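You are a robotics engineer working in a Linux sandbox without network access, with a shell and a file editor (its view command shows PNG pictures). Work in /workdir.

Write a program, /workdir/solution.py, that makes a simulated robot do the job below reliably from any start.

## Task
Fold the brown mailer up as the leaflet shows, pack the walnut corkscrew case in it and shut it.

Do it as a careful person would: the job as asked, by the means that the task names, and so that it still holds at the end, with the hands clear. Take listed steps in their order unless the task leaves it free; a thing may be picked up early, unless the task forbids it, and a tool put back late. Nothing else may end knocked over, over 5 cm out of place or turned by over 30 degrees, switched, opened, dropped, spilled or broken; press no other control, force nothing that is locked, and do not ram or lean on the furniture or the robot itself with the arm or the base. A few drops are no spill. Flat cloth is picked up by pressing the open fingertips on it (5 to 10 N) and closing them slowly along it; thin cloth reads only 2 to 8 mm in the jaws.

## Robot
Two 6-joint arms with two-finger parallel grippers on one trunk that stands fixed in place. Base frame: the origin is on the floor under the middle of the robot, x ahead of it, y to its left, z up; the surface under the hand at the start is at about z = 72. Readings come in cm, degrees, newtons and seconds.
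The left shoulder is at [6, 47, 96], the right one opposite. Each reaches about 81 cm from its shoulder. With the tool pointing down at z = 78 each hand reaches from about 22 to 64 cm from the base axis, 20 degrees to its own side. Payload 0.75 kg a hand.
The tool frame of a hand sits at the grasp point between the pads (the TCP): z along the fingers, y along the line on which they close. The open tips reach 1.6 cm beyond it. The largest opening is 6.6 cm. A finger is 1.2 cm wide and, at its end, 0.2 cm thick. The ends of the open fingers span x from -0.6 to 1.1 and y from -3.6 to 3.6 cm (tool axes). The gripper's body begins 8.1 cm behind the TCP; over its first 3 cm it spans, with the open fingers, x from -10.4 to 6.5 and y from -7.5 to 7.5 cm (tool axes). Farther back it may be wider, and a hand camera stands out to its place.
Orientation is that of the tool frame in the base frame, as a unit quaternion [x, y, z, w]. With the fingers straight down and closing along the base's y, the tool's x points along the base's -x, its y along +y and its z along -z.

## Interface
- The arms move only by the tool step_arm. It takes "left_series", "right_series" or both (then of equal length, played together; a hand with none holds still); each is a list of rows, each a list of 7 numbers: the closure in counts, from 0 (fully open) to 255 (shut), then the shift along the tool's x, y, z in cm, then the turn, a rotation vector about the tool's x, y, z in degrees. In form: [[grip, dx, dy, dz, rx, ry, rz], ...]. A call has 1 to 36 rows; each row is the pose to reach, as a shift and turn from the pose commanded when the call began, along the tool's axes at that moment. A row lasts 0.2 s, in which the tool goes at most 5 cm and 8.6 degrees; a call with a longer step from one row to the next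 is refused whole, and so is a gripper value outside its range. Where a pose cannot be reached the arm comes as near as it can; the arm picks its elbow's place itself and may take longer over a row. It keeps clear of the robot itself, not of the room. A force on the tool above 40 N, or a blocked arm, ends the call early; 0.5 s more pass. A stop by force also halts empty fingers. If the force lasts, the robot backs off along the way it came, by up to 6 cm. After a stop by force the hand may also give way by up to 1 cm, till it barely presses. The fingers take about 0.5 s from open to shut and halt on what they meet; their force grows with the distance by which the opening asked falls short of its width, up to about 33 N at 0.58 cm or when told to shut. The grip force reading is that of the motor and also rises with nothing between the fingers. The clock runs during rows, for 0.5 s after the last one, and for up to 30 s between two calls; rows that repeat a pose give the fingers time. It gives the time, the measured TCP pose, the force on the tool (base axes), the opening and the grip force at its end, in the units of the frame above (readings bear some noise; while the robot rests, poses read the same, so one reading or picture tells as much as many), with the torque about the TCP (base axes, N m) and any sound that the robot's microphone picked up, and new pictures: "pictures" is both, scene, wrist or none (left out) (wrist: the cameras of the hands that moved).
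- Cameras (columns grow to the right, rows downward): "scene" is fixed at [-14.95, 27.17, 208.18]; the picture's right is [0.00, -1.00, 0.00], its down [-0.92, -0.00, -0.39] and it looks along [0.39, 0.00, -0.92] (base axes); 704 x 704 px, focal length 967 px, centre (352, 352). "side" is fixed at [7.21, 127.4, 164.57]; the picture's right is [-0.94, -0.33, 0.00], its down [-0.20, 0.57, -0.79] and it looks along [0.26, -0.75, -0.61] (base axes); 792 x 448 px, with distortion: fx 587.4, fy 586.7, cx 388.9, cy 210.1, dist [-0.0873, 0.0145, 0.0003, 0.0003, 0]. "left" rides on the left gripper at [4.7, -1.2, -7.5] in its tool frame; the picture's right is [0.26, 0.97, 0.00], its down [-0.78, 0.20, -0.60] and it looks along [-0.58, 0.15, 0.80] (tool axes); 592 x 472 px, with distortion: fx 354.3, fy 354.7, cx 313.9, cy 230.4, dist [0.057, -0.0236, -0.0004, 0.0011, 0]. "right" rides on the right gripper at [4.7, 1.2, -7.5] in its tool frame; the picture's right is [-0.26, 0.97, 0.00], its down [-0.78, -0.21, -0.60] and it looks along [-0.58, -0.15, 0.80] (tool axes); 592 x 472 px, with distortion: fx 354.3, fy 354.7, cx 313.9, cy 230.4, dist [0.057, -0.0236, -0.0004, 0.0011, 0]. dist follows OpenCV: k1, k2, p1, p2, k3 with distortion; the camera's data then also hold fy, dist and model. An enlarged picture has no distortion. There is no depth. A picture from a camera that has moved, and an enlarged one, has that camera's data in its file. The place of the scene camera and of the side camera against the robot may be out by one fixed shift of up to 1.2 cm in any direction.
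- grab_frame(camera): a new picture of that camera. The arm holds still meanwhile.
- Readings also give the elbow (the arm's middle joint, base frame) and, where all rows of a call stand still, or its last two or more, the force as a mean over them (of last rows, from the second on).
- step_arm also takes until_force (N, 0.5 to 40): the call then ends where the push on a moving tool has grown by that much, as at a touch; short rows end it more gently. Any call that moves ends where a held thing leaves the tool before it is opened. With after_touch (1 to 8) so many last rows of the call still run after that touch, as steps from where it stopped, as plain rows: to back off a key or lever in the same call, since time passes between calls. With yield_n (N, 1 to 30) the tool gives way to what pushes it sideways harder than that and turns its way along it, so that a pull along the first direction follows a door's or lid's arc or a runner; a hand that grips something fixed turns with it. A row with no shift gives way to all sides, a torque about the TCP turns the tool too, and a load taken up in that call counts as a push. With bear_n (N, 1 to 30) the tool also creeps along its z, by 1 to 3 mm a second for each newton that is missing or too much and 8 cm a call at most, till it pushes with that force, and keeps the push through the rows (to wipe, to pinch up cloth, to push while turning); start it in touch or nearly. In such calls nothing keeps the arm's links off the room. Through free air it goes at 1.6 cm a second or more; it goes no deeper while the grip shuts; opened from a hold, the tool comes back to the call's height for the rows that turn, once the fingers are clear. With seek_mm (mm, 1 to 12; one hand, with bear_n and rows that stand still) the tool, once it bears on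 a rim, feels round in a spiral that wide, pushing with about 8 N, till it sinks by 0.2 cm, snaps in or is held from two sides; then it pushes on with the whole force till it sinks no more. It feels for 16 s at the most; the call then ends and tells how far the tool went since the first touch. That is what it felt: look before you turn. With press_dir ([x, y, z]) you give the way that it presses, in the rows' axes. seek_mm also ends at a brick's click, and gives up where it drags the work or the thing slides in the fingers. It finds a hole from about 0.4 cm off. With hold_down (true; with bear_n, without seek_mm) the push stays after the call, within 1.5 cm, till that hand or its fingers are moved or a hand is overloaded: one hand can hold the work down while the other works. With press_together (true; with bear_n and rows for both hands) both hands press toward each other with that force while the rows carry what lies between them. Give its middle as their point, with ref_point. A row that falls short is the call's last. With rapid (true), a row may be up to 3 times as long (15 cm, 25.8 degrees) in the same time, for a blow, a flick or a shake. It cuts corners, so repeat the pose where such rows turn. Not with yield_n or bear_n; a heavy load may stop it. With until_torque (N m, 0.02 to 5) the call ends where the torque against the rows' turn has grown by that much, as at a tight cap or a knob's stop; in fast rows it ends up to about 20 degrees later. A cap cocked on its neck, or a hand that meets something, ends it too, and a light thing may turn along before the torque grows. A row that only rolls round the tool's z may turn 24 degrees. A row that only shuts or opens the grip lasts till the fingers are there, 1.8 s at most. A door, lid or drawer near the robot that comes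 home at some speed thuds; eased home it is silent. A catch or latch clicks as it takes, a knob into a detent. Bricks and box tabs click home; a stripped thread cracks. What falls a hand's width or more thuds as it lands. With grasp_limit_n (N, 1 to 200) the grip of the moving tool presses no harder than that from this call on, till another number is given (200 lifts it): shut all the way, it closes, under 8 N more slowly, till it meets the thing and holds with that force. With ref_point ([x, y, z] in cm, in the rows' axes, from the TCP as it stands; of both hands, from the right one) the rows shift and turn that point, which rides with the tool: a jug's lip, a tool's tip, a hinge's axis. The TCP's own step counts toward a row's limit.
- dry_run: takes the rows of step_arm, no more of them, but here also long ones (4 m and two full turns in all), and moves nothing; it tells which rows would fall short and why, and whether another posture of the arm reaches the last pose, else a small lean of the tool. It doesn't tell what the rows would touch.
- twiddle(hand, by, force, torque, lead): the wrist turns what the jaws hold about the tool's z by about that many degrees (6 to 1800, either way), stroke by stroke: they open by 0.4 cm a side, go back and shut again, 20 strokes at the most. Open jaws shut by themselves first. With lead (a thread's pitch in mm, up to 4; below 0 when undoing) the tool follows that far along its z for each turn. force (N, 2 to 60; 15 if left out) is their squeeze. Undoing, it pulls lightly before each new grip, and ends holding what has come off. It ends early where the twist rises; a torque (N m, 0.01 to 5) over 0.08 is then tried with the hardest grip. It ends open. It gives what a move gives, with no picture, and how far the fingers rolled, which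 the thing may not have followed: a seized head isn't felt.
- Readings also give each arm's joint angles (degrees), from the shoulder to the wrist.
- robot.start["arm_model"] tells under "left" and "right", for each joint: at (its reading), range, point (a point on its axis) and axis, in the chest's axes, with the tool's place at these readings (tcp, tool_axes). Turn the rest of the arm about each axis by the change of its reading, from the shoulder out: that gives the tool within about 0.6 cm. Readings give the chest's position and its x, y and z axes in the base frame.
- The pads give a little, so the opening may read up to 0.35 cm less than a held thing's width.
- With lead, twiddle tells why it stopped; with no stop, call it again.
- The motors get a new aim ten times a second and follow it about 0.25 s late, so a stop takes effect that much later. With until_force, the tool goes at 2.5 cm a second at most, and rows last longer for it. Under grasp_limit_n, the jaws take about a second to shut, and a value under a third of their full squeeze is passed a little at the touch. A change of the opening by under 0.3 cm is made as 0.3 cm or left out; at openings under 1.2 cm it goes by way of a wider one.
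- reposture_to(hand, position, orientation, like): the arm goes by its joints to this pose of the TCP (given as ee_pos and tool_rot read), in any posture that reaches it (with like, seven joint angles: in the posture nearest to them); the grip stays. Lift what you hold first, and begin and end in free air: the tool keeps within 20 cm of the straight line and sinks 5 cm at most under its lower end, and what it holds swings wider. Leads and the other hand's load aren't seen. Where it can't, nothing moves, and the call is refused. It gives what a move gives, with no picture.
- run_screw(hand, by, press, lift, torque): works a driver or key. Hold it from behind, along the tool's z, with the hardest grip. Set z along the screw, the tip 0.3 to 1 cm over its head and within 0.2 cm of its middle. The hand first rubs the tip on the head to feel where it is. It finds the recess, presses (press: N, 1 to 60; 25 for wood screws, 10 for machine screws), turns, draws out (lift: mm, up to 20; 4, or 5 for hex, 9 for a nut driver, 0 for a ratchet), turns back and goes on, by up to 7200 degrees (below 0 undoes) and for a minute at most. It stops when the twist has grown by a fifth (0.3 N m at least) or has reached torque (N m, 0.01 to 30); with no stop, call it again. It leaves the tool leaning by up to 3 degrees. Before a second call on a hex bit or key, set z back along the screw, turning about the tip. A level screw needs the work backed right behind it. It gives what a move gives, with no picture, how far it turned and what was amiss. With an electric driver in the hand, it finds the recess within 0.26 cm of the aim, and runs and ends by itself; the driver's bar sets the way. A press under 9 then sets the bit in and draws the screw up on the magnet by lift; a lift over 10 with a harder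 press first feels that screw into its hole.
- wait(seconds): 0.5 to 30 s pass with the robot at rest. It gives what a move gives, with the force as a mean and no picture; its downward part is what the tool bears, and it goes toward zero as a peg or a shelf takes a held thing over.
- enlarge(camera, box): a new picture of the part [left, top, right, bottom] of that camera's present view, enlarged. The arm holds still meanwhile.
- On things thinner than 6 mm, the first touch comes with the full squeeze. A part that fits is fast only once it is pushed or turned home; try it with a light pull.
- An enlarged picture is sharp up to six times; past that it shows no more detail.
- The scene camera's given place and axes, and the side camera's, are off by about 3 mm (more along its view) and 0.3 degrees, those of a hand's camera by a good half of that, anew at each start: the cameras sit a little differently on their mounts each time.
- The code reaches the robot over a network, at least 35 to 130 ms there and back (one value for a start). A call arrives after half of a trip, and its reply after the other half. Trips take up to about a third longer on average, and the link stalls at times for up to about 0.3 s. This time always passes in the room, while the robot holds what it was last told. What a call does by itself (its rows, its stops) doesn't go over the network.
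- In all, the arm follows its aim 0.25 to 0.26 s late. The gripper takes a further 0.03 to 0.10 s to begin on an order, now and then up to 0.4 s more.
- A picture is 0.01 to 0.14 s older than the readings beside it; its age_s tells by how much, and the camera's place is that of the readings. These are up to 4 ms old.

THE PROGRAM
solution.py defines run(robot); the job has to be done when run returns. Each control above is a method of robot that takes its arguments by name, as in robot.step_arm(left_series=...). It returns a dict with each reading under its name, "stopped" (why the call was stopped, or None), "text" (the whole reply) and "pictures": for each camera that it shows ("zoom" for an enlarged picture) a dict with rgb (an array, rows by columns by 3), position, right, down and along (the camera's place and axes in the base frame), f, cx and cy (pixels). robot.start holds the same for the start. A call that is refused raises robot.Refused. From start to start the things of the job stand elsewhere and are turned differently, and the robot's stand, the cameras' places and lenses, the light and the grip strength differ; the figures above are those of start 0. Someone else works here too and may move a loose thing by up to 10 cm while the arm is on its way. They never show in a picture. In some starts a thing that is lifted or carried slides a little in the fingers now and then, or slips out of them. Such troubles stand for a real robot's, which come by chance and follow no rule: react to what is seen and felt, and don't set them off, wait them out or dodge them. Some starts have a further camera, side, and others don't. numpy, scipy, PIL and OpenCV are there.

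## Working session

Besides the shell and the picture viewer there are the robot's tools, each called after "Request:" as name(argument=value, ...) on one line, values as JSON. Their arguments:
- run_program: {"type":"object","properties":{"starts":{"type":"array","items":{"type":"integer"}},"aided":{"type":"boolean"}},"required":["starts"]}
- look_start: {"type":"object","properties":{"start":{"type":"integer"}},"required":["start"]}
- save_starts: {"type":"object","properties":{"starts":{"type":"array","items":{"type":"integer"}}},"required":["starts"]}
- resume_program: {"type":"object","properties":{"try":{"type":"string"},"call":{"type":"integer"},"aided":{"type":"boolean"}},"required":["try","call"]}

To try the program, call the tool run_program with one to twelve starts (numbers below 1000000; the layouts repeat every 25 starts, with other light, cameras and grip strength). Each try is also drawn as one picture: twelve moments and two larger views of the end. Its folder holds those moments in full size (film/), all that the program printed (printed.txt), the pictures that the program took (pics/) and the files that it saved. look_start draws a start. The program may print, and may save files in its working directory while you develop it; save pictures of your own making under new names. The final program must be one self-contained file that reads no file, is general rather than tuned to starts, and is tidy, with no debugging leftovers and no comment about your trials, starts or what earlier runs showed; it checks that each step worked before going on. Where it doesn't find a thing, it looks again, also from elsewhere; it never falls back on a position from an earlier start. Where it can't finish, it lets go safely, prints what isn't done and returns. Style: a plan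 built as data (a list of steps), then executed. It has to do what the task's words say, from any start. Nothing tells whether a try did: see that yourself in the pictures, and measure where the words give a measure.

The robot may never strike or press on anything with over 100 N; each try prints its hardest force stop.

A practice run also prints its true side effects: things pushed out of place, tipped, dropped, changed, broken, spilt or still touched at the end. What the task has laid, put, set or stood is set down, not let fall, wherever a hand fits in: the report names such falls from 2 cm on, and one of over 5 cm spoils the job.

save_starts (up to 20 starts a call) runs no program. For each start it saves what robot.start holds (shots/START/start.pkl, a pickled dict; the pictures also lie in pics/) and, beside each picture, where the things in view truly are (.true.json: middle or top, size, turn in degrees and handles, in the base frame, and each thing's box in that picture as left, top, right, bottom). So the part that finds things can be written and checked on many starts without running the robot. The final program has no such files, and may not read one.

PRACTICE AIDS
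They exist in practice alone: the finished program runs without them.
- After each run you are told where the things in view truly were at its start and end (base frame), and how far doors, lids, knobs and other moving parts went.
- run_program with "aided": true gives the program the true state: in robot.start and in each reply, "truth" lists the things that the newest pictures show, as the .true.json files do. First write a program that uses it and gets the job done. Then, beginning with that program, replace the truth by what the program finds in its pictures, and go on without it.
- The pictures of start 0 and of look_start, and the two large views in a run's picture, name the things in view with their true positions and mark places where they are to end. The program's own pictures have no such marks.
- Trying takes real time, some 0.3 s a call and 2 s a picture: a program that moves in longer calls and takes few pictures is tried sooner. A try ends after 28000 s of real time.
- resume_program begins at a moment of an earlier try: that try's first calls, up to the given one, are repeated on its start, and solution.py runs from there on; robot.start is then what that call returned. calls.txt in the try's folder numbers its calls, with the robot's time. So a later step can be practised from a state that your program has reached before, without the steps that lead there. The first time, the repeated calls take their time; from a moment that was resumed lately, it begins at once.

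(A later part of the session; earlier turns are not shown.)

```bash
cd /workdir; wc -l src/*.py; cat src/f_job.py
```

```text
    99 src/a_geom.py
   244 src/b_arm.py
    53 src/c_model.py
    86 src/c_room.py
   160 src/d_see.py
   270 src/d_track.py
   149 src/e_eyes.py
   805 src/f_job.py
    82 src/g_plan.py
  1948 total
# ---------------------------------------------------------------- folding
# Poses are written for the right hand in the mailer's frame; the left hand takes their mirror images.

LEFT, RIGHT, BOTH = ("left",), ("right",), HANDS
DEEPEST = 152   # degrees to which a crease can be folded


def tips(point, R, y=0.0, x=0.25):
    """Tool pose that puts a spot of the fingers' ends at a point."""
    return pose(np.asarray(point, float) - R @ [x, y, 1.6], R)


def back_off(T, by):
    return T @ pose((0, 0, -by))


def raised(T, by):
    return pose((0, 0, by)) @ T


def turn_about(T, point, vec):
    R = rot(vec)
    return pose(np.asarray(point) - R @ point, R) @ T


def side_folds(outer, roll):
    """Angles of a side flap's three creases; the one nearer the base takes most of the roll."""
    top = np.interp(roll, [0, 24, 100, 130, 180], [0, 13, 88, 100, 90])
    return {"right outer": outer, "right top": top, "right inner": roll - top}


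def other(hand):
    return HANDS[hand == "left"]


def mirrored(hand, T):
    return T if hand == "right" else MIRROR_X @ T @ MIRROR_Y


def poke(arm, point):
    """Tool pose with the fingertips on a point; near the shoulder the hand leans towards it, or an outward push would jam."""
    ray = (point - arm.shoulder)[:2]
    lean = np.interp(np.linalg.norm(ray), [36, 57, 72], [-20, 6, 52])
    return tips(point, aim(degrees(atan2(ray[1], ray[0])), lean, 90 * arm.side))


Way = namedtuple("Way", "poses reach strain")
BLANK_SPOTS = [(s * x, y, CARD) for s in (-1, 1)
               for x, y in ((11, 0), (5, 0), (0, 0), (3, -4), (4, 7.5), (0, 12.5), (5, 15), (0, 18))]
WALL_TOP = tips((8.8, 0, 5.1), aim(180, 40, 180), x=-0.3)
CASE_GRASPS = [tips((0, 0, 0.7 + 0.01 * lean), aim(0, lean)) for lean in range(6, 37, 5)]


class Job:
    """The robot's skills, and what it knows of the mailer and the case."""

    def __init__(self, robot):
        self.rig = Rig(robot)
        self.eyes = Eyes(self.rig)
        self.box = self.case = None     # poses of the mailer and of the case, while that is outside it
        self.grasp = None               # the tool's pose in the frame of the case that it holds
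        self.packed = False             # whether the case has been seen in the mailer
        self.seen = dict.fromkeys(CREASES, 0.0)     # the creases' angles at the last look
        self.angles = dict(self.seen)               # and as the step since should have left them
        self.edge = None                # y of the table's right edge
        self.holder = None              # the hand that holds the mailer, with its pose and push
        self.surveyed = {}              # where the blank lay when each arm was calibrated
        self.nudged = False             # whether the back wall has been set upright since it was last strained
        self.pressed = False            # whether the lid has been pressed home since it was last closed
        self.slack = 1.0                # share of the usual tolerance for the mailer's place
        self.felt = set()               # the hands that have felt the blank's height

    def world(self, hand, T):
        return self.box @ mirrored(hand, T)

    def here(self, hand):
        return mirrored(hand, inv(self.box) @ self.rig.arms[hand].true())

    def go(self, hands, way, speed=12.0, gaps=None, force=None, **options):
        """Move through poses; force: what the fingertips are to push with, one for all poses or one for each."""
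        way = way if isinstance(way, list) else [way]
        forces = np.broadcast_to(0.0 if force is None else force, (len(way), 3))
        ways = {h: [self.rig.arms[h].loaded(self.world(h, T), self.box[:3, :3] @ (F * [SIDE[h], 1, 1]))
                    for T, F in zip(way, forces)] for h in hands}
        return self.rig.move(ways, speed, gaps, **options)

    def obstacles(self, hand):
        """Points of what a hand has to keep clear of."""
        rest = self.rig.arms[other(hand)]
        things = [apply(self.box, card_points(self.angles)), apply(rest.true(), hand_points(rest.gap))]
        if self.case is not None and not len(self.rig.arms[hand].load):
            things.append(apply(self.case, CASE_POINTS))
        return np.vstack(things)

    def travel(self, hand, T, gap=None):
        """Go through free air to a pose in the base frame."""
        arm = self.rig.arms[hand]
        corners = find_route(arm, arm.reach(T), max(arm.opening, gap or 0), self.obstacles(hand))
        return self.rig.play({hand: self.rig.swing_path(hand, corners)}, gap, free=True)

    def swing(self, hands, T, gap=None):
        for hand in hands:
            self.travel(hand, self.world(hand, T), gap)

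    def park(self):
        """Let go of the mailer and take the hands out of the camera's way."""
        for hand, arm in sorted(self.rig.arms.items(), key=lambda item: item[1].braced):
            if arm.braced:
                self.let_go()
            if np.any(np.array(apart(arm.true(), parked(hand))) > (3, 15)):
                self.travel(hand, parked(hand))

    def lift_off(self, hands, by=6):
        here = {h: raised(self.rig.arms[h].true(), 0.8) for h in hands}
        self.rig.move({h: [T, back_off(T, by)] for h, T in here.items()}, 10, free=True)

    def dwell(self, seconds):
        self.rig.take(self.rig.robot.wait(seconds=seconds))

    def observe(self, creases):
        """Find the mailer and the case in the scene camera's pictures."""
        full = self.eyes.grab()
        if max(self.angles.values()) < 5 and not creases:
            self.box = self.eyes.find_blank(full, first=self.box is None)
        else:
            if self.angles["back"] > 20:
                creases += ("lid",) if self.locked("left") else ("back", "lid")
            self.box, self.angles = self.read_folds(full, [name for name in CREASES if name in creases])
        self.seen = dict(self.angles)
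        if self.edge is None:
            self.edge = find_table_edge(full)
        if not self.packed:
            self.place_case(Evidence(full, self.box[:3, 3]).find_case())

    def read_folds(self, full, creases):
        """Pose and angles of the mailer; the tuck flap, and what is not as expected, are looked at from the side too."""
        changed = max(abs(self.seen[name] - a) for name, a in self.angles.items()) > 15
        scene, box, angles = self.eyes.find_mailer(full, self.box, [self.angles, self.seen][:1 + changed], creases)
        doubts = self.doubts(angles, creases)
        if doubts:
            hand = "right" if doubts[0].startswith("right") else "left"
            self.travel(hand, vantage(hand, box), OPEN)
            box, angles = self.eyes.confirm(hand, scene, box, [self.angles, angles], creases)
            self.park()
        return box, angles

    def doubts(self, angles, creases):
        return [name for name in creases if name == "tuck" or abs(angles[name] - self.angles[name]) > 15]

    def place_case(self, case):
        """Take note of where the case has been seen, if it has."""
        if case is not None:
            self.packed = self.locked("left") and np.all(np.abs((inv(self.box) @ case)[:2, 3]) < (4, 3.8))
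            self.case = None if self.packed else case

    def look(self, *creases):
        """Bring what is known up to date; where the mailer is not made out, try again with the hands elsewhere."""
        for ahead in (16, 0):
            with suppress(Failed):
                return self.observe(creases)
            self.rig.swing({hand: parked(hand, ahead) for hand in HANDS})
        self.observe(creases)

    def seek_case(self):
        """Look for the case with the right hand's camera, in the mailer and then over the table."""
        arm = self.rig.arms["right"]
        for spot in [self.box[:3, 3]] + [np.array([x, y, TABLE]) for x, y in ((54, -12), (54, 4), (42, -14))]:
            ray = unit((spot - arm.shoulder) * [1, 1, 0])
            T = pose(spot - 13 * ray + [0, 0, 27], aim(degrees(atan2(ray[1], ray[0])) / 2, 0))
            if not self.case_known() and arm.solve(T) is not None:
                self.travel("right", T, OPEN)
                self.place_case(self.eyes.from_hand("right", spot).find_case())

    def unmoved(self, far, turn):
        """Look again and tell whether the mailer still lies where it did."""
        before = self.box
        self.park()
        self.look()
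        return np.all(np.array(apart(before, self.box)) < (far, turn))

    def survey(self, hand):
        """Calibrate an arm by what its camera sees of the flat blank."""
        self.surveyed.pop(hand, None)
        self.eyes.sights[hand] = []
        for T in survey_poses(self.rig.arms[hand], self.box):
            self.rig.swing({hand: T})
            self.eyes.sight(hand, self.box)
        if self.unmoved(0.3, 1) and len(self.eyes.sights[hand]) >= 3:
            self.surveyed[hand] = self.box

    def feel(self, hand):
        """Correct the arm's height by touching the blank."""
        self.hold(hand, tips((2, 0, CARD), aim(180, 25, 180), x=-0.3), force=12)
        self.rig.arms[hand].shift[2] -= np.clip(apply(self.here(hand), (-0.3, 0, 1.6))[2] - CARD + 0.05, -0.5, 0.5)
        if self.unmoved(2, 10):
            self.felt.add(hand)

    def rub(self, ways, gap, press, check=None):
        """Set the fingertips on a thing and slide it over the table."""
        arms, pushed = {h: self.rig.arms[h] for h in ways}, {}
        for hand, way in ways.items():
            self.travel(hand, raised(way[0], 5), gap)
            steps = np.diff([apply(T, TIP) for T in way[:1] + way], axis=0)
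            steps /= np.linalg.norm(steps, axis=1)[:, None] + 0.1
            outward = max(steps[-1] @ unit((way[0][:3, 3] - arms[hand].shoulder) * [1, 1, 0]), 0)
            pushes = press * (1 - 0.45 * outward) * (0.5 * steps - [0, 0, 1])      # going outward, the joints' friction adds to it
            pushed[hand] = [arms[hand].loaded(T, F) for T, F in zip(way, pushes)]
        if check:
            check()
        self.rig.move({h: raised(way[0], 0.7) for h, way in ways.items()}, 9, free=True)
        self.rig.move({h: way[:1] + way for h, way in pushed.items()}, 5)
        self.rig.move({h: [raised(arm.true(), z) for z in (-0.3, 1, 6)] for h, arm in arms.items()}, 6)

    def drag(self, goal, press):
        """Slide the blank towards a pose under both hands, or under the left alone till the right can reach it."""
        def ways(hand):
            """For each spot on the blank the hand's poses, their greatest reach, and how awkward they are."""
            for spot in BLANK_SPOTS:
                points = np.array([apply(B, spot) for B in poses])
                reach = np.linalg.norm((points - self.rig.arms[hand].shoulder)[:, :2], axis=1)
                strain = max(reach.max() - 50, 0) + 0.5 * max(38 - reach.min(), 0) + 3 * max(np.abs(points[:, 0] - 38).max() - 8, 0)
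                yield Way([poke(self.rig.arms[hand], p) for p in points], reach.max(), strain + 0.02 * np.linalg.norm(spot))

        def strain(pair):
            both = list(zip(*(way.poses[::4] for way in pair)))
            span = min(L[1, 3] - R[1, 3] for L, R in both)
            room = min(cdist(apply(L, GRIPPER[::5]), apply(R, GRIPPER[::5])).min() for L, R in both)
            return sum(way.strain for way in pair) + 4 * max(17 - span, 0) + 6 * max(5.5 - room, 0)

        goal = pose(goal[:3, 3], self.box[:3, :3] @ rot_z(np.clip(yaw_of(inv(self.box) @ goal), -45, 45)))
        poses = [blend(self.box, goal, s) for s in np.linspace(0, 1.04, 9)]      # the fingers slip a little
        chosen = min(product(ways("left"), ways("right")), key=strain)
        if chosen[1].reach > 64:
            poses = [pose(B[:3, 3], self.box[:3, :3]) for B in poses]
            chosen = [min(ways("left"), key=lambda way: way.strain)]
        self.rub({hand: way.poses for hand, way in zip(HANDS, chosen)}, 0, press)
        self.box = poses[-1]

    def hold(self, hand, T, gap=OPEN, force=14):
        """Hold the mailer down with the fingertips."""
        self.swing((hand,), back_off(T, 9), gap)
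        self.go((hand,), back_off(T, 0.7), 9, free=True)
        self.go((hand,), [T, T], 3, force=[(0, 0, -3), (0, 0, -force)])
        self.holder = (hand, self.world(hand, T), force)
        self.rig.arms[hand].braced = True
        self.note("held", (hand,))

    def let_go(self):
        """End the hold on the mailer."""
        (hand, T, _), self.holder = self.holder, None
        self.rig.arms[hand].braced = False
        if self.rig.arms[hand].opening > 1:
            self.lift_off((hand,), 9)
        else:
            gap = 2.5 if T[2, 3] < TABLE + 10 else 4
            self.rig.move({hand: [T, T, T, raised(T, 6)]}, 9, [0, gap, gap, gap], free=True)

    def stroke(self, hand, way, speed=6.0):
        """Work through stations of pose, opening and push, while the holding hand takes the reaction."""
        pushes = [self.box[:3, :3] @ (np.array(F) * [SIDE[hand], 1, 1]) for _, _, F in way]
        ways = {hand: [self.rig.arms[hand].loaded(self.world(hand, T), F) for (T, _, _), F in zip(way, pushes)]}
        gaps = {hand: [gap for _, gap, _ in way]}
        if self.holder:
            helper, T, force = self.holder
            ways[helper] = [self.rig.arms[helper].loaded(T, F * [-0.8, -0.8, 0] - [0, 0, force]) for F in pushes]
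        self.rig.move(ways, speed, gaps)

    def catch(self, hand, station, then):
        """Set a fingertip on the table by a flap's edge, press it against the edge and go on from there, slowly."""
        T, gap, push = station
        push = np.array(push) * [1, 1, 0]
        outside = pose(-0.8 * unit(push)) @ T
        self.swing((hand,), raised(outside, 7), gap)
        self.go((hand,), raised(outside, 0.5), 9, free=True)
        way = [(P, gap, s * push - [0, 0, down]) for P, s, down in (
            (outside, 0, 5), (outside, 0.3, 3), (outside, 0.7, 3), (T, 0.7, 3), (T, 1, 3), (T, 1, 3))]
        self.stroke(hand, way + then, 2.5)

    def miss(self, hand, station):
        """By how much the fingertips have fallen short of a station."""
        return apply(station[0], TIP) - apply(self.here(hand), TIP)

    def check_hooked(self, hand, station):
        """A finger that has slipped off an edge is carried on by its push."""
        if self.miss(hand, station) @ unit(np.array(station[2]) * [1, 1, 0]) < -1.5:
            self.lift_off((hand,))
            raise Failed("the finger slipped off the edge")

    def raise_front(self, hand):
        """Lift the wall's edge on one corner of a fingertip, roll the other corner in under it and push the wall over."""
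        def hooking(height, tilt, heading, down):
            R = rot_y(tilt) @ aim(heading, np.interp(heading, [81, 98], [5.5, 6.5]), 90)
            return tips((6, -9.95, height), R, -OPEN / 2, 0.85), OPEN, (0.9, 9, -down)
< truncated lines 304-524 >
... for name, a in folds.items()})
        self.nudged &= self.rig.clicks > clicks or self.locked(other(hand))
        self.note("off", (hand,))

    def nudge_back(self, hand):
        """Push the lid forward by its wing, so that the back wall rests as upright as it can."""
        def station(a):
            return tips(on_panel("lid", {"back": a}, 9.5, 15.5), aim(186, 50, 90), 0, 1.0), 0, (0, 0, 0)

        self.grip_front(other(hand))
        self.swing((hand,), back_off(station(68)[0], 6), 0)
        self.go((hand,), station(68)[0], 9, free=True)
        self.stroke(hand, [station(a) for a in (80, 90, 100)], 6)
        self.note("nudged", (hand,))
        self.nudged, self.angles["back"] = True, 88
        self.stroke(hand, [station(90), station(78), (back_off(station(78)[0], 6), 0, (0, 0, 0))], 8)
        self.note("off", (hand,))

    def slide(self, goal):
        """Slide the mailer to another place by its front wall."""
        self.grip_front("right" if max(self.box[1, 3], goal[1, 3]) < 9 and self.angles["right wing"] < 30 else "left")
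        hand, T, force = self.holder
        arm, moved = self.rig.arms[hand], goal @ inv(self.box) @ T
        arm.braced = False
        self.rig.move({hand: [T, moved]}, 6)
        held = self.rig.arms[hand].loaded(moved, np.array([0, 0, -force]))
        self.rig.move({hand: [held, held]}, 3)
        arm.braced, self.box, self.holder = True, goal, (hand, moved, force)

    def bring(self, goal):
        """Move the mailer to a place, by whatever hold it offers at this stage."""
        press, self.slack = 11 * self.slack, 1.0
        if self.angles["front"] < 70:
            self.drag(goal, press)
        elif self.angles["left wing"] < 30:
            self.slide(goal)
        else:
            poses = [blend(self.box, goal, s) for s in np.linspace(0, 1, 6)]
            self.rub({h: [B @ mirrored(h, WALL_TOP) for B in poses] for h in HANDS}, OPEN, press)
            self.box = goal

    def stands_at(self, place):
        return np.all(np.r_[np.abs(place - self.box)[:2, 3], apart(self.box, place)[1]] / (1.2, 2.2, 5) < self.slack)

    def taken_ground(self, place):
        """Places on the table that the mailer and the right hand need for the work."""
        card = card_points(self.angles)[::3]
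        swept = [apply(blend(self.box, place, s), card)[:, :2] for s in np.linspace(0, 1, 8)]
        return cKDTree(np.vstack(swept + [np.mgrid[20:x, -32:y].reshape(2, -1).T for x, y in ((47, 0), (52, -12))]))

    @staticmethod
    def room(ground, case):
        return ground.query(apply(case, CASE_POINTS[CASE_POINTS[:, 2] == 0])[:, :2])[0].min()

    def case_clear(self, place):
        return self.room(self.taken_ground(place), self.case) > 1.0

    def case_spots(self, place):
        """Places on the table at which the case is out of the way, the best first."""
        ground, shoulder = self.taken_ground(place), self.rig.arms["right"].shoulder
        spots = [flat(x, y, yaw) for x in range(54, 64) for y in np.arange(max(self.edge + 3.8, -20), -4) for yaw in (0, 20)]
        return sorted(spots, key=lambda T: 0.1 * (np.linalg.norm(T[:3, 3] - shoulder) + T[1, 3]) - min(self.room(ground, T), 3))

    def in_reach(self, T):
        arm = self.rig.arms["right"]
        return arm.solve(pose(1.2 * unit(T[:3, 3] - arm.shoulder)) @ T) is not None

    def case_grasps(self, case):
        """The case's frame turned to point away from the arm, and the poses in it from which it can be taken."""
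        if case[:3, 0] @ (case[:3, 3] - self.rig.arms["right"].shoulder) < 0:
            case = case @ pose(R=rot_z(180))
        grasps = [G for G in CASE_GRASPS if self.in_reach(case @ G)]
        card = cKDTree(apply(self.box, card_points(self.angles))) if grasps else None
        return case, [G for G in grasps if card.query(apply(case @ G, GRIPPER))[0].min() > 1]

    def pull_case(self):
        """Draw the case under the fingertips to the nearest place at which it can be taken."""
        ground = cKDTree(apply(self.box, card_points(self.angles))[:, :2])
        shifts = sorted(((x, y, 0) for x in range(-14, 9) for y in range(-16, 5) if hypot(x, y) > 2), key=np.linalg.norm)
        spots = (pose(shift) @ self.case for shift in shifts if self.case[1, 3] + shift[1] > self.edge + 4.5)
        spot = next((T for T in spots if self.room(ground, T) > 1.5 and len(self.case_grasps(T)[1]) > 3), None)
        if spot is None:
            raise Failed("there is no place at which the case can be taken")
        along = unit(spot[:3, 3] - self.case[:3, 3])
        points = np.linspace(self.case[:3, 3] - along, spot[:3, 3], 8) + (0, 0, CASE[2])
        self.rub({"right": [poke(self.rig.arms["right"], p) for p in points]}, 0, 12, partial(self.check_case, 1.8))
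        self.case = spot

    def check_case(self, within):
        if not self.eyes.from_hand("right", self.case[:3, 3]).shows_case(self.case, within):
            self.case = None
            raise Failed("the case is no longer where it was seen")

    def take_case(self, case, grasp):
        arm = self.rig.arms["right"]
        self.case, self.grasp = case, grasp
        self.travel("right", raised(case @ grasp, 6), OPEN)
        self.check_case(0.8)
        self.rig.move({"right": case @ grasp}, 8, free=True)
        self.rig.rest(RIGHT, 3, 0)
        self.note("took", RIGHT)
        if abs(arm.gap - CASE[1] + 0.15) > 0.4:
            raise Failed("the jaws did not close on the case")
        arm.load = apply(inv(grasp), CASE_POINTS)
        self.rig.move({"right": raised(case @ grasp, 2.5)}, 8)

    def set_case(self, spot):
        arm, T = self.rig.arms["right"], spot @ self.grasp
        self.travel("right", raised(T, 2.5))
        self.rig.move({"right": [raised(T, 0.4), arm.loaded(T, np.array([0, 0, -3.0]))]}, 5)
        arm.load, self.case = Arm.load, spot
        self.rig.rest(RIGHT, 3, OPEN)
        self.note("set", RIGHT)
        self.rig.move({"right": raised(T, 6)}, 9, free=True)

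    def move_case(self, place):
        spots, (case, grasps) = self.case_spots(place), self.case_grasps(self.case)
        for spot in spots[:12]:
            for grasp in grasps:
                if self.in_reach(spot @ grasp):
                    self.take_case(case, grasp)
                    return self.set_case(spot)
        self.pull_case()

    def pack(self):
        def held(y, z, tilt):
            return turn_about(pose((0, y, z), rot_z(180)), (0, y - 2.4, z), (tilt, 0, 0)) @ self.grasp

        case, grasps = self.case_grasps(self.case)
        if not grasps:
            return self.pull_case()
        self.take_case(case, grasps[0])
        self.swing(RIGHT, pose((17, 0, 0)) @ held(-2.5, 8.5, 16))
        self.go(RIGHT, held(-2.5, 8, 16), 15, free=True)
        self.note("above", RIGHT)
        self.go(RIGHT, [held(-1.2, 5.3, 16), held(0.1, 2, 16), held(0.5, 0.5, 16)], 5)
        self.note("in", RIGHT)
        self.go(RIGHT, [held(0.5, CARD, 16), held(0.3, CARD, 10)], 3, force=(0, 0, -3))
        self.note("down", RIGHT)
        self.rig.arms["right"].load, self.case = Arm.load, None
        self.rig.rest(RIGHT, 3, 5.6)
        self.note("open", RIGHT)
        self.go(RIGHT, [held(0.3, 1, 10), held(-0.5, 3, 16), held(-3, 7, 16)], 8, free=True)
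        self.note("off", RIGHT)

    def grip_tuck(self, hand):
        slope = self.angles["back"] + self.angles["lid"] + self.angles["tuck"] - 90
        T = tips(on_panel("tuck", self.angles, 4, 21.2, CARD / 2), rot((slope, 0, 0)) @ aim(180, 16, 180))
        self.grip(hand, T, back_off(T, 6), 5, 8)

    def fold_wing(self, hand):
        def station(w, load=1.0):
            folds, marks = {**self.angles, "right wing": w}, [0, 45, 90, 125, 155]
            forward = np.interp(w, marks, [-12, -5, 8, 20, 32]) + folds["back"] + folds["lid"] - 90
            R = rot((forward, 0, 0)) @ aim(180, np.interp(w, marks, [28, 25, 20, 12, 6]), 90)
            x, y = np.interp(w, marks, [0.85, 0.8, 0.25, -0.3, -0.3]), np.interp(w, marks, [0, 0.2, 0.25, 0.2, 0.1])
            push = load * np.interp(w, [0, 15], [1, 4.4]) * panel_poses(folds)["right wing"][:3, 2]
            return tips(on_panel("right wing", folds, 10.9, 16.7), R, y, x), 0, push

        self.grip_tuck(other(hand))
        T = pose((0, 1.2, 0)) @ station(0)[0]
        self.swing((hand,), back_off(T, 7), 0)
        self.go((hand,), T, 9, free=True)
        self.stroke(hand, [station(w) for w in np.linspace(0, 155, 14)], 5)
        self.note("over", (hand,))
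        self.dwell(2.5)
        T = station(75)[0]
        self.stroke(hand, [station(w, 0) for w in (140, 120, 100, 75)] + [(back_off(T, 7), 0, (0, 0, 0))], 9)
        self.angles[hand + " wing"] = 97
        self.note("off", (hand,))

    def fold_tuck(self):
        """Take the tuck flap by its end and roll the hand about its crease."""
        def station(t, forward=1.0):
            folds = {**self.angles, "lid": np.interp(forward * t, [0, 30], [self.angles["lid"], 10]), "tuck": t}
            R = rot((folds["back"] + folds["lid"] + t - 90, 0, 0)) @ aim(180, 72, 180)
            return tips(on_panel("tuck", folds, 5.2, 21.9, CARD / 2), R)

        self.hold("left", WALL_TOP, force=12)
        T = station(self.angles["tuck"], 0)
        self.swing(RIGHT, back_off(T, 6), 5)
        self.go(RIGHT, T, 9, free=True)
        self.pinch("right")
        self.note("gripped", RIGHT)
        self.go(RIGHT, [station(t) for t in np.linspace(10, 106, 13)], 6, force=(0, 0, -1.5), spin=24)
        self.note("over", RIGHT)
        self.dwell(7)
        self.note("dwelt", RIGHT)
        self.go(RIGHT, [station(t, f) for t, f in ((95, 0.3), (85, 0.2), (75, 0.15), (66, 0.1), (58, 0))], 6, spin=24)
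        self.note("back", RIGHT)
        self.go(RIGHT, [station(58, 0)] * 2 + [back_off(station(58, 0), 5)], 9, 3, free=True)
        self.angles.update(lid=7, tuck=50)
        self.note("off", RIGHT)

    def close_lid(self):
        """Fold the tuck under one fingertip, pinch the corner of lid and tuck, carry it in and press the lid home."""
        def corner(lid, tuck):
            """The fingertips' spots on the tuck and the lid, and the two creases."""
            folds = {**self.angles, "lid": lid, "tuck": tuck}
            return [on_panel(name, folds, 0, y) for name, y in (("tuck", 22.4), ("lid", 17.4), ("lid", 19.9), ("lid", 9.95))]

        def hand(tilt):
            return rot((tilt, 0, 0)) @ aim(180, np.interp(tilt, [5, 30], [26, 12]))

        def pushing(share, tuck, gap, tilt):
            lid, tuck = rest + share * give, max(tuck, bent + 18 * min(share, 0.5))
            spot, _, *creases = corner(lid, tuck)
            moments = np.interp(tuck - bent, [0, 22, 41], [0, 10, 15]), min(19, 3 * share * give, 0.9 * give)
            force = np.linalg.solve([np.cross([1, 0, 0], spot - crease)[1:] for crease in creases], moments)
            return tips(spot, hand(lid + tilt), gap / 2, 0.75), gap, np.r_[0, force]

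        def pinching(lid, tuck, along):
            front, rear, *_ = corner(lid, tuck)
            gap, tilt = np.linalg.norm(front - rear), lid + tuck / 2 - 90
            return tips(front, hand(tilt), gap / 2, 0.75), gap, rot((lid, 0, 0)) @ [0, -2.8, -along]

        def pressing(lid, gap, tilt, down):
            return tips(corner(lid, 90)[1], hand(tilt), -gap / 2, 0.75), gap, (0, 0, -down)

        self.hold("left", WALL_TOP, force=14)
        self.pressed = False
        rest, bent = self.angles["lid"], self.angles["tuck"]
        give = np.clip(50 - rest, 2, 21)    # degrees by which the lid yields to the push on the tuck
        T, gap, _ = pushing(0, bent, 4.6, -3)
        T = pose((0, 0.5, 0.5)) @ T
        self.swing(RIGHT, raised(T, 3), gap)
        self.go(RIGHT, T, 9, free=True)
        self.note("at", RIGHT)
        trim = np.zeros(3)      # the tuck holds the lid by its spring, so it must not be folded too far
        for way in ([pushing(0.15, bent + 6, 4.6, -7), pushing(0.25, 72, 4.6, -12), pushing(0.5, 84, 4.6, -21)],
                    [pushing(0.7, 91, 4.5, -29), pushing(0.9, 98, 4.2, -35)],
                    [pushing(1, 103, 3.8, -38), pinching(rest + give + 2, 107, 5)], [pinching(rest + give + 4, 111, 3)]):
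            self.stroke("right", [(pose(trim) @ T, gap, push) for T, gap, push in way], 2.5)
            trim += np.clip(self.miss("right", way[-1]), -0.5, 0.5) * [0, 0.8, 0.8]
            self.note("pushed", RIGHT)
        self.stroke("right", [pinching(a, 111, 2.5) for a in np.linspace(rest + give + 4, 80, 9)[1:]], 4)
        self.note("entered", RIGHT)
        self.stroke("right", [pressing(79, 3.6, 30, 4), pressing(81, 5, 12, 5), pressing(86, 5.5, 0, 8), pressing(91, 5.5, -3, 12)], 3)
        self.note("pressed", RIGHT)
        self.dwell(10)
        self.stroke("right", [pressing(91, 5.5, -3, 3), pressing(88, 5.5, -3, 0), pressing(82, 5.5, -3, 0)], 1.5)
        self.angles.update(lid=90, tuck=90)
        self.lift_off(RIGHT, 8)
        self.note("off", RIGHT)

    def press_lid(self):
        """Press the lid home at its front edge, and leave it time to show whether it stays."""
        def station(lid):
            return tips(on_panel("lid", {**self.angles, "lid": lid}, 0, 18.8), aim(180, 15))

        self.swing(RIGHT, raised(station(self.angles["lid"] - 5), 4), 0)
        self.go(RIGHT, raised(station(self.angles["lid"] - 5), 0.2), 8, free=True)
        self.go(RIGHT, [station(91)] * 2, 3, force=[(0, 0, -4), (0, 0, -14)])
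        self.note("pressed", RIGHT)
        self.dwell(25)
        self.angles.update(lid=90, tuck=90)
        self.go(RIGHT, [station(91), station(87), raised(station(87), 5)], 4)
        self.note("off", RIGHT)
        self.dwell(20)
        self.pressed = True
        self.note("off", RIGHT)

    def locked(self, hand):
        return self.angles[hand + " outer"] > 80 and self.angles[hand + " top"] + self.angles[hand + " inner"] > 150

    def case_known(self):
        return self.packed or self.case is not None

    def recover(self):
        """After a mishap: put down what is held, let go and draw both hands back."""
        right = self.rig.arms["right"]
        self.holder, self.slack = None, 0.6
        with suppress(Failed, self.rig.robot.Refused):
            if len(right.load) and right.gap > CASE[1] - 0.6:
                self.rig.move({"right": raised(right.true(), 4)}, 6)
                self.set_case(self.case)
        right.load = Arm.load
        for _ in range(3):
            with suppress(Failed, self.rig.robot.Refused):
                for hand, arm in sorted(self.rig.arms.items(), key=lambda item: item[1].braced):
                    arm.braced = False
                    if arm.true()[2, 3] < TABLE + 25 and not self.rig.withdraw(hand, 1):
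                        self.rig.withdraw(hand, 0)
                self.park()
                for hand in HANDS:
                    self.rig.settle(hand)
                return

    def note(self, tag, hands, y=0):
        pass
```

```bash
cd /workdir; ls runs/086_start104 runs/086_start104/film; ls runs/086_start104/pics | tail -40; sed -n 300,530p src/f_job.py
```

```text
runs/086_start104:
calls.txt
film
film.png
log.txt
look003.pkl
look017.pkl
look019.pkl
look033.pkl
look035.pkl
look049.pkl
look059.pkl
look069.pkl
look077.pkl
look079.pkl
look087.pkl
look089.pkl
look107.pkl
look118.pkl
look137.pkl
look157.pkl
look178.pkl
look189.pkl
look204.pkl
look215.pkl
look230.pkl
look245.pkl
look260.pkl
look274.pkl
look297.pkl
look316.pkl
look335.pkl
look357.pkl
look368.pkl
look384.pkl
look395.pkl
look410.pkl
look429.pkl
look440.pkl
look459.pkl
look478.pkl
look489.pkl
look508.pkl
look519.pkl
pics
printed.txt
s108.pkl
s119.pkl
s138.pkl
s158.pkl
s179.pkl
s190.pkl
s20.pkl
s205.pkl
s216.pkl
s231.pkl
s246.pkl
s261.pkl
s275.pkl
s298.pkl
s317.pkl
s336.pkl
s358.pkl
s36.pkl
s369.pkl
s385.pkl
s396.pkl
s4.pkl
s411.pkl
s430.pkl
s441.pkl
s460.pkl
s479.pkl
s490.pkl
s50.pkl
s509.pkl
s60.pkl
s70.pkl
s80.pkl
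s90.pkl
solution.py
wrist038.pkl
wrist371.pkl

runs/086_start104/film:
00_0s.png
01_46s.png
02_124s.png
03_216s.png
04_363s.png
05_447s.png
06_642s.png
07_798s.png
08_906s.png
09_1001s.png
10_1143s.png
11_1214s.png
471_left.json
471_left.png
472_zoom.json
472_zoom.png
483_scene.json
483_scene.png
484_zoom.json
484_zoom.png
498_scene.json
498_scene.png
499_zoom.json
499_zoom.png
501_left.json
501_left.png
502_zoom.json
502_zoom.png
517_scene.json
517_scene.png
518_zoom.json
518_zoom.png
520_left.json
520_left.png
521_zoom.json
521_zoom.png
532_scene.json
532_scene.png
533_zoom.json
533_zoom.png
547_scene.json
547_scene.png
548_zoom.json
548_zoom.png
550_left.json
550_left.png
551_zoom.json
551_zoom.png
562_scene.json
562_scene.png
563_zoom.json
563_zoom.png
            else:
                point = on_panel("front", {"front": a}, 6, -8.85)
            push = np.interp(a, [25, 45, 62, 90, 130, 150], [9, 7, 6.3, 6, 4.5, 3]) * np.array([np.interp(a, [15, 45], [0.1, -0.35]), 1, 0])
            down = np.interp(a, [15, 40, 80, 130, 150], [-4, 0, 0, 4.5, 6])
            return tips(point, R, -gap / 2, np.interp(a, [60, 82], [0.85, 0])), gap, load * (push - [0, 0, down])

        self.hold(other(hand), tips((1.2, 4.5, CARD), aim(180, 37, 180), x=-0.3), force=13)
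        start = max(self.angles["front"], 12)
        if start < 20:
            self.catch(hand, hooking(0, 0, 81, 3), [hooking(0.02 * tilt, tilt, 81, 2 - tilt / 20) for tilt in range(0, 21, 5)])
            self.note("lifted", (hand,))
            self.stroke(hand, [hooking(0.4 + 0.05 * s, 20, 81 + 17 * s, 1 - 2.5 * s) for s in (0.25, 0.5, 0.75, 1)]
                        + [hooking(0.45 + 0.5 * s, 20 - 2 * s, 98, -1.5 - 2.5 * s) for s in (0.25, 0.5, 0.75, 1)] + [station(start + 3)], 2.5)
            self.note("rolled", (hand,))
            self.check_hooked(hand, station(start + 3))
        else:
            T = pose((0, -1.2, 0)) @ station(start)[0]
            self.swing((hand,), raised(T, 6), OPEN)
            self.go((hand,), T, 9, free=True)
        self.stroke(hand, [station(a) for a in np.linspace(min(start + 5, 60), 60, 9)] if start < 60 else [station(start)], 3)
        self.note("half", (hand,))
        self.stroke(hand, [station(a) for a in np.linspace(max(start, 60), DEEPEST, 13)[1:]], 4)
        self.note("over", (hand,))
        self.dwell(10)
        self.note("dwelt", (hand,))
        self.stroke(hand, [station(a, s) for a, s in ((140, 0.3), (122, 0.2), (105, 0.1), (88, 0), (72, 0))], 8)
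        self.angles.update({"front": 87, "left front ear": -15, "right front ear": -15})
        self.lift_off((hand,), 9)
        self.note("off", (hand,))

    def lift_lid(self, hand, to=76):
        """Lift a wing's rear edge on one corner of a fingertip, roll the other corner in under it and carry it up."""
        def station(a, tilt, turn, load=1.0):
            edge = on_panel("lid", {"back": a, "lid": min(0.8 * a, 11) * load}, 9.0, 18.86)
            R = rot(tilt * np.array([0.34, 0.94, 0])) @ aim(np.interp(a, [25, to], [-110, -97]) + turn, 5.5 + 0.2 * tilt, 90)
            push = np.interp(a, [10, 16, 30, to], [6.5, 5, 4, 2.3]) * np.array([-0.4, -0.92, 0])
            return tips(edge - (0, 0, np.interp(a, [35, to], [0, 1.5])), R, -OPEN / 2, -0.3), OPEN, load * push

        self.hold(other(hand), tips((2.5, 0.3, CARD), aim(105, 16, 180), x=-0.3))
        T, gap, push = station(0, 0, 14)
        self.catch(hand, (T, gap, push), [(raised(T, z), gap, push - [0, 0, down]) for z, down in ((0, 1.5), (0, 0), (0.1, 0), (0.25, 0))])
        self.stroke(hand, [station(a, 0, 14) for a in (1.5, 2.5, 4, 6)], 2.5)
        self.note("lifted", (hand,))
        self.stroke(hand, [station(7, 14, 14), station(8, 30, 14), station(8, 30, -6)], 2.5)
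        self.note("rolled", (hand,))
        self.stroke(hand, [station(a, 30, -6) for a in (10, 12, 15, 18, 22, 26, 30)], 3)
        self.note("past", (hand,))
        self.stroke(hand, [station(a, np.interp(a, [30, 60], [30, 12]), -4) for a in np.linspace(30, to, 8)[1:]], 6)
        self.note("up", (hand,))
        self.dwell(3)
        self.stroke(hand, [station(a, 12, 0, 0) for a in (to - 15, to - 30, to - 45, to - 54)], 10)
        self.angles["back"] = 38
        self.lift_off((hand,), 7)
        self.note("off", (hand,))

    def raise_back(self, hand):
        """Push the lid over from behind, sliding towards its crease so that the back wall takes the bend."""
        def station(a, load=1.0):
            R = rot((-np.interp(a, [38, 90, 130], [14, 20, 24]), 0, 0)) @ aim(180, np.interp(a, [38, 100], [45, 25]))
            folds = {"back": a, "lid": load * np.interp(a, [38, 65, 115, 140], [0, 10, 10, 5])}
            x, y = 0.8, np.interp(a, [114, 140], [22, 10.8])
            point = on_panel("lid", folds, x, 24.15) - (0, 0, 2) if a < 80 else on_panel("lid", folds, x, y)
            push = np.interp(a, [38, 60, 130, 145], [0, 26, 26, 36]) / (y - 5.15)
            return tips(point, R, -0.2), 0, load * push * np.array([0, -sin(radians(a)), cos(radians(a))])

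        self.hold(other(hand), tips((15.8, 0, CARD), aim(180, 25, 180), x=-0.3))
        T = pose((0, 1.3, 0)) @ station(self.angles["back"], 0)[0]
        self.swing((hand,), raised(T, 5), 0)
        self.go((hand,), T, 10, free=True)
        self.stroke(hand, [station(a) for a in np.linspace(self.angles["back"], 110, 9)], 10)
        self.note("upright", (hand,))
        self.stroke(hand, [station(a) for a in np.linspace(116, DEEPEST, 8)], 7)
        self.note("over", (hand,))
        self.dwell(7)
        self.stroke(hand, [station(a, 0) for a in (140, 130, 120, 110, 95, 81)], 12)
        self.angles.update({"back": 88, "lid": 9, "left back ear": -13, "right back ear": -13})
        self.lift_off((hand,), 6)
        self.note("off", (hand,))

    def pinch(self, hand):
        self.rig.rest((hand,), 4, 0)
        if not 0.08 < self.rig.arms[hand].gap < 0.9:
            raise Failed("the jaws did not close on the board")

    def grip(self, hand, T, above, gap, force):
        """Take a standing panel by its faces and hold the mailer down by it."""
        self.swing((hand,), above, gap)
        self.go((hand,), T, 9, free=True)
        self.pinch(hand)
        self.go((hand,), [T, T], 3, force=[(0, 0, -3), (0, 0, -force)])
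        self.holder = (hand, self.world(hand, T), force)
        self.rig.arms[hand].braced = True
        self.note("gripped", (hand,))

    def grip_front(self, hand):
        T = tips((4.0, -5.15, 2.7), aim(180, 42))
        if self.angles[hand + " outer"] > 60:
            T = tips((4.3, -5.15, 2.7), aim(180, 29, 180))
        self.grip(hand, T, raised(T, 5), 3, 10)

    def fold_ear(self, hand, wall):
        name = f"right {wall} ear"

        def station(b, load=1.0):
            folds = {wall: np.interp(b, [0, 20, 100, 140], [self.angles[wall], 90, 90, 90 if wall == "front" else 81]), name: b}
            push = 2.0 * load * panel_poses(folds)[name][:3, 2] - (0, 0, np.interp(b, [60, 120], [0, 0.5]))
            if wall == "back":
                R = aim(np.interp(b, [0, 80, 155], [188, 168, 154]), 53, -90)
                return tips(on_panel(name, folds, 12.0, 7.3), R, 0, np.interp(b, [0, 60, 120], [-0.5, -0.1, 0.8])), 0, push
            point = on_panel(name, folds, 12.0, -7.3)
            gap = float(np.clip(point[1] + 7.2, 1.5, 5.5))
            return tips(point, aim(180, 36), -gap / 2 - np.interp(b, [0, 40, 110], [0.6, 0.2, 0]), np.interp(b, [20, 60], [0.25, -0.2])), gap, push

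        self.grip_front(other(hand))
        self.nudged = False
        start = min(self.angles[f"{hand} {wall} ear"], -15)
        T, gap, push = station(start)
        T = pose((0.05 * start - 1.25) * unit(push)) @ T
        self.swing((hand,), back_off(T, 7), gap)
        self.go((hand,), T, 9, free=True)
        self.stroke(hand, [station(b) for b in np.linspace(start + 3, 155, 15)], 5)
        self.note("over", (hand,))
        self.dwell(7)
        T, gap, _ = station(80)
        self.stroke(hand, [station(b, 0) for b in (140, 120, 100, 80)] + [(back_off(raised(T, 1), 7), gap, (0, 0, 0))], 9)
        self.angles[f"{hand} {wall} ear"] = 96
        self.note("off", (hand,))

    def lift_side(self, hand):
        """Tilt the mailer by its front wall, put the fingers under the side flap's edge and carry it up."""
        def station(a, t, load=1.0):
            R = aim(np.interp(a, [40, 90], [180, 168]), 42)
            folds, slope = side_folds(a, t), a + t
            point = on_panel("right inner", folds, 18.97, -2.2) + 2.2 * (rot_y(14.6) @ R[:, 2]) * np.array([1, 0, 1])
            if slope > 63:
                point = on_panel("right inner", folds, 16.8, -2.2)
            push = load * 2.0 * np.array([-sin(radians(slope)), 0, cos(radians(slope))])
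            return tips(point, R, 0, -0.3), 2.0, push

        self.grip_front(other(hand))
        helper, held, force = self.holder
        s, far = SIDE[hand], 9.0 if self.angles[other(hand) + " outer"] > 60 else 19.0
        tilt = degrees(3.6 / (19 + far))
        tilted = self.box @ turn_about(inv(self.box) @ held, (-s * far, 0, 0), (0, -s * tilt, 0))
        T, gap, _ = station(12, 8)
        self.swing((hand,), pose((4, 0, 6)) @ T, gap)
        self.rig.arms[helper].braced = False
        self.rig.move({helper: [held, tilted]}, 3)
        self.note("tilted", (helper,))
        self.go((hand,), [pose((3, 0, 0)) @ T, T], 8, free=True)
        self.note("under", (hand,))
        self.stroke(hand, [station(13, 10), station(15, 12)], 2)
        self.rig.arms[helper].braced = True
        self.note("down", (hand,))
        self.stroke(hand, [station(a, np.interp(a, [15, 40], [12, 14])) for a in (22, 30, 40, 50, 60, 70, 80, 88)], 6)
        self.note("up", (hand,))
        self.stroke(hand, [station(90, t) for t in (30, 50, 70)], 6)
        self.note("over", (hand,))
        self.dwell(4)
        self.stroke(hand, [station(a, t, 0) for a, t in ((80, 55), (65, 45), (50, 35), (38, 28))], 9)
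        self.angles.update({hand + " outer": 48, hand + " top": 35})
        self.lift_off((hand,), 4)
        self.note("off", (hand,))

    def roll_side(self, hand):
        """Push the inner wall over the ears and down with one finger while the other backs the outer wall, then clamp."""
        def station(a, t, load=1.0):
            folds, slope = side_folds(a, t), a + t
            point = on_panel("right inner", folds, np.interp(t, [110, 150], [17.4, 18.0]), -1.5)
            gap = max(np.interp(t, [90, 115], [9.7, 9.05]) - point[0], 2.0 if t < 100 else 0)
            push = load * np.interp(t, [40, 80, 110], [1.5, 3, 4]) * panel_poses(folds)["right inner"][:3, 2]
            R = rot((12, 0, 0)) @ aim(180, np.interp(slope, [110, 180], [12, 2]), -90)
            return tips(point, R, -gap / 2 - np.interp(slope, [150, 210], [0.2, 0])), gap, push * [t < 105, 0, 1]

        def backing(a, lean, gap):
            """With the flap curled already, the outer finger stands the wall up while the inner one passes over it."""
            push = np.interp(a, [45, 90], [0, 4]) * panel_poses({"right outer": a})["right outer"][:3, 2]
            point = on_panel("right outer", {"right outer": a}, 12.9, -1.5)
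            return tips(point, rot((12, 0, 0)) @ aim(180, lean, -90), gap / 2), gap, push

        def clamp(lean, gap):
            return tips((9.0, -1.5, 1.1), rot((12, 0, 0)) @ aim(180, lean, -90), gap / 2), 0, (0, 0, 0)

        self.grip_front(other(hand))
        clicks = self.rig.clicks
        if self.angles[hand + " top"] + self.angles[hand + " inner"] < 72:
            T, gap, _ = station(38, 28)
            T = pose((0.8, 0, 0)) @ T
            self.swing((hand,), raised(T, 5), gap)
            way = [station(*w) for w in ((50, 38), (62, 48), (74, 58), (84, 70), (89, 82), (90, 94), (90, 106))]
        else:
            T = backing(25, 22, OPEN)[0]
            self.swing((hand,), back_off(T, 8), OPEN)
            way = [backing(*w) for w in ((45, 22, OPEN), (68, 22, OPEN), (90, 24, OPEN), (90, 24, 4.6), (90, 12, 4))]
        self.go((hand,), T, 9, free=True)
        self.stroke(hand, way, 6)
        self.note("t106", (hand,))
        self.stroke(hand, [station(90, t) for t in (118, 130, 140, 150, 158)], 4)
        self.note("t160", (hand,))
        self.stroke(hand, [clamp(-3, 2.0)] * 3, 3)
        self.note("clamp", (hand,))
        for out, back in ((8, -6), (12, -8), (14, -10), (14, -10)):
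            for lean in (out, back):
                self.stroke(hand, [clamp(lean, self.rig.arms[hand].gap)], 3)
                self.note("rock", (hand,))
            if self.rig.clicks > clicks:
                break
        self.stroke(hand, [clamp(0, self.rig.arms[hand].gap)], 3)
        T = station(90, 180)[0]
        self.stroke(hand, [(T, 2.4, (0, 0, 0))] * 2 + [(raised(T, 7), 2.4, (0, 0, 0))], 9)
        folds = {"outer": 46, "top": 42, "inner": 68}
        if self.rig.clicks > clicks:
            folds = {"outer": 90, "top": 82, "inner": 97, "front ear": 90, "back ear": 90}
            self.angles["front"] = 90
        self.angles.update({f"{hand} {name}": a for name, a in folds.items()})
        self.nudged &= self.rig.clicks > clicks or self.locked(other(hand))
        self.note("off", (hand,))

    def nudge_back(self, hand):
        """Push the lid forward by its wing, so that the back wall rests as upright as it can."""
        def station(a):
            return tips(on_panel("lid", {"back": a}, 9.5, 15.5), aim(186, 50, 90), 0, 1.0), 0, (0, 0, 0)

        self.grip_front(other(hand))
        self.swing((hand,), back_off(station(68)[0], 6), 0)
        self.go((hand,), station(68)[0], 9, free=True)
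        self.stroke(hand, [station(a) for a in (80, 90, 100)], 6)
        self.note("nudged", (hand,))
        self.nudged, self.angles["back"] = True, 88
        self.stroke(hand, [station(90), station(78), (back_off(station(78)[0], 6), 0, (0, 0, 0))], 8)
        self.note("off", (hand,))
```

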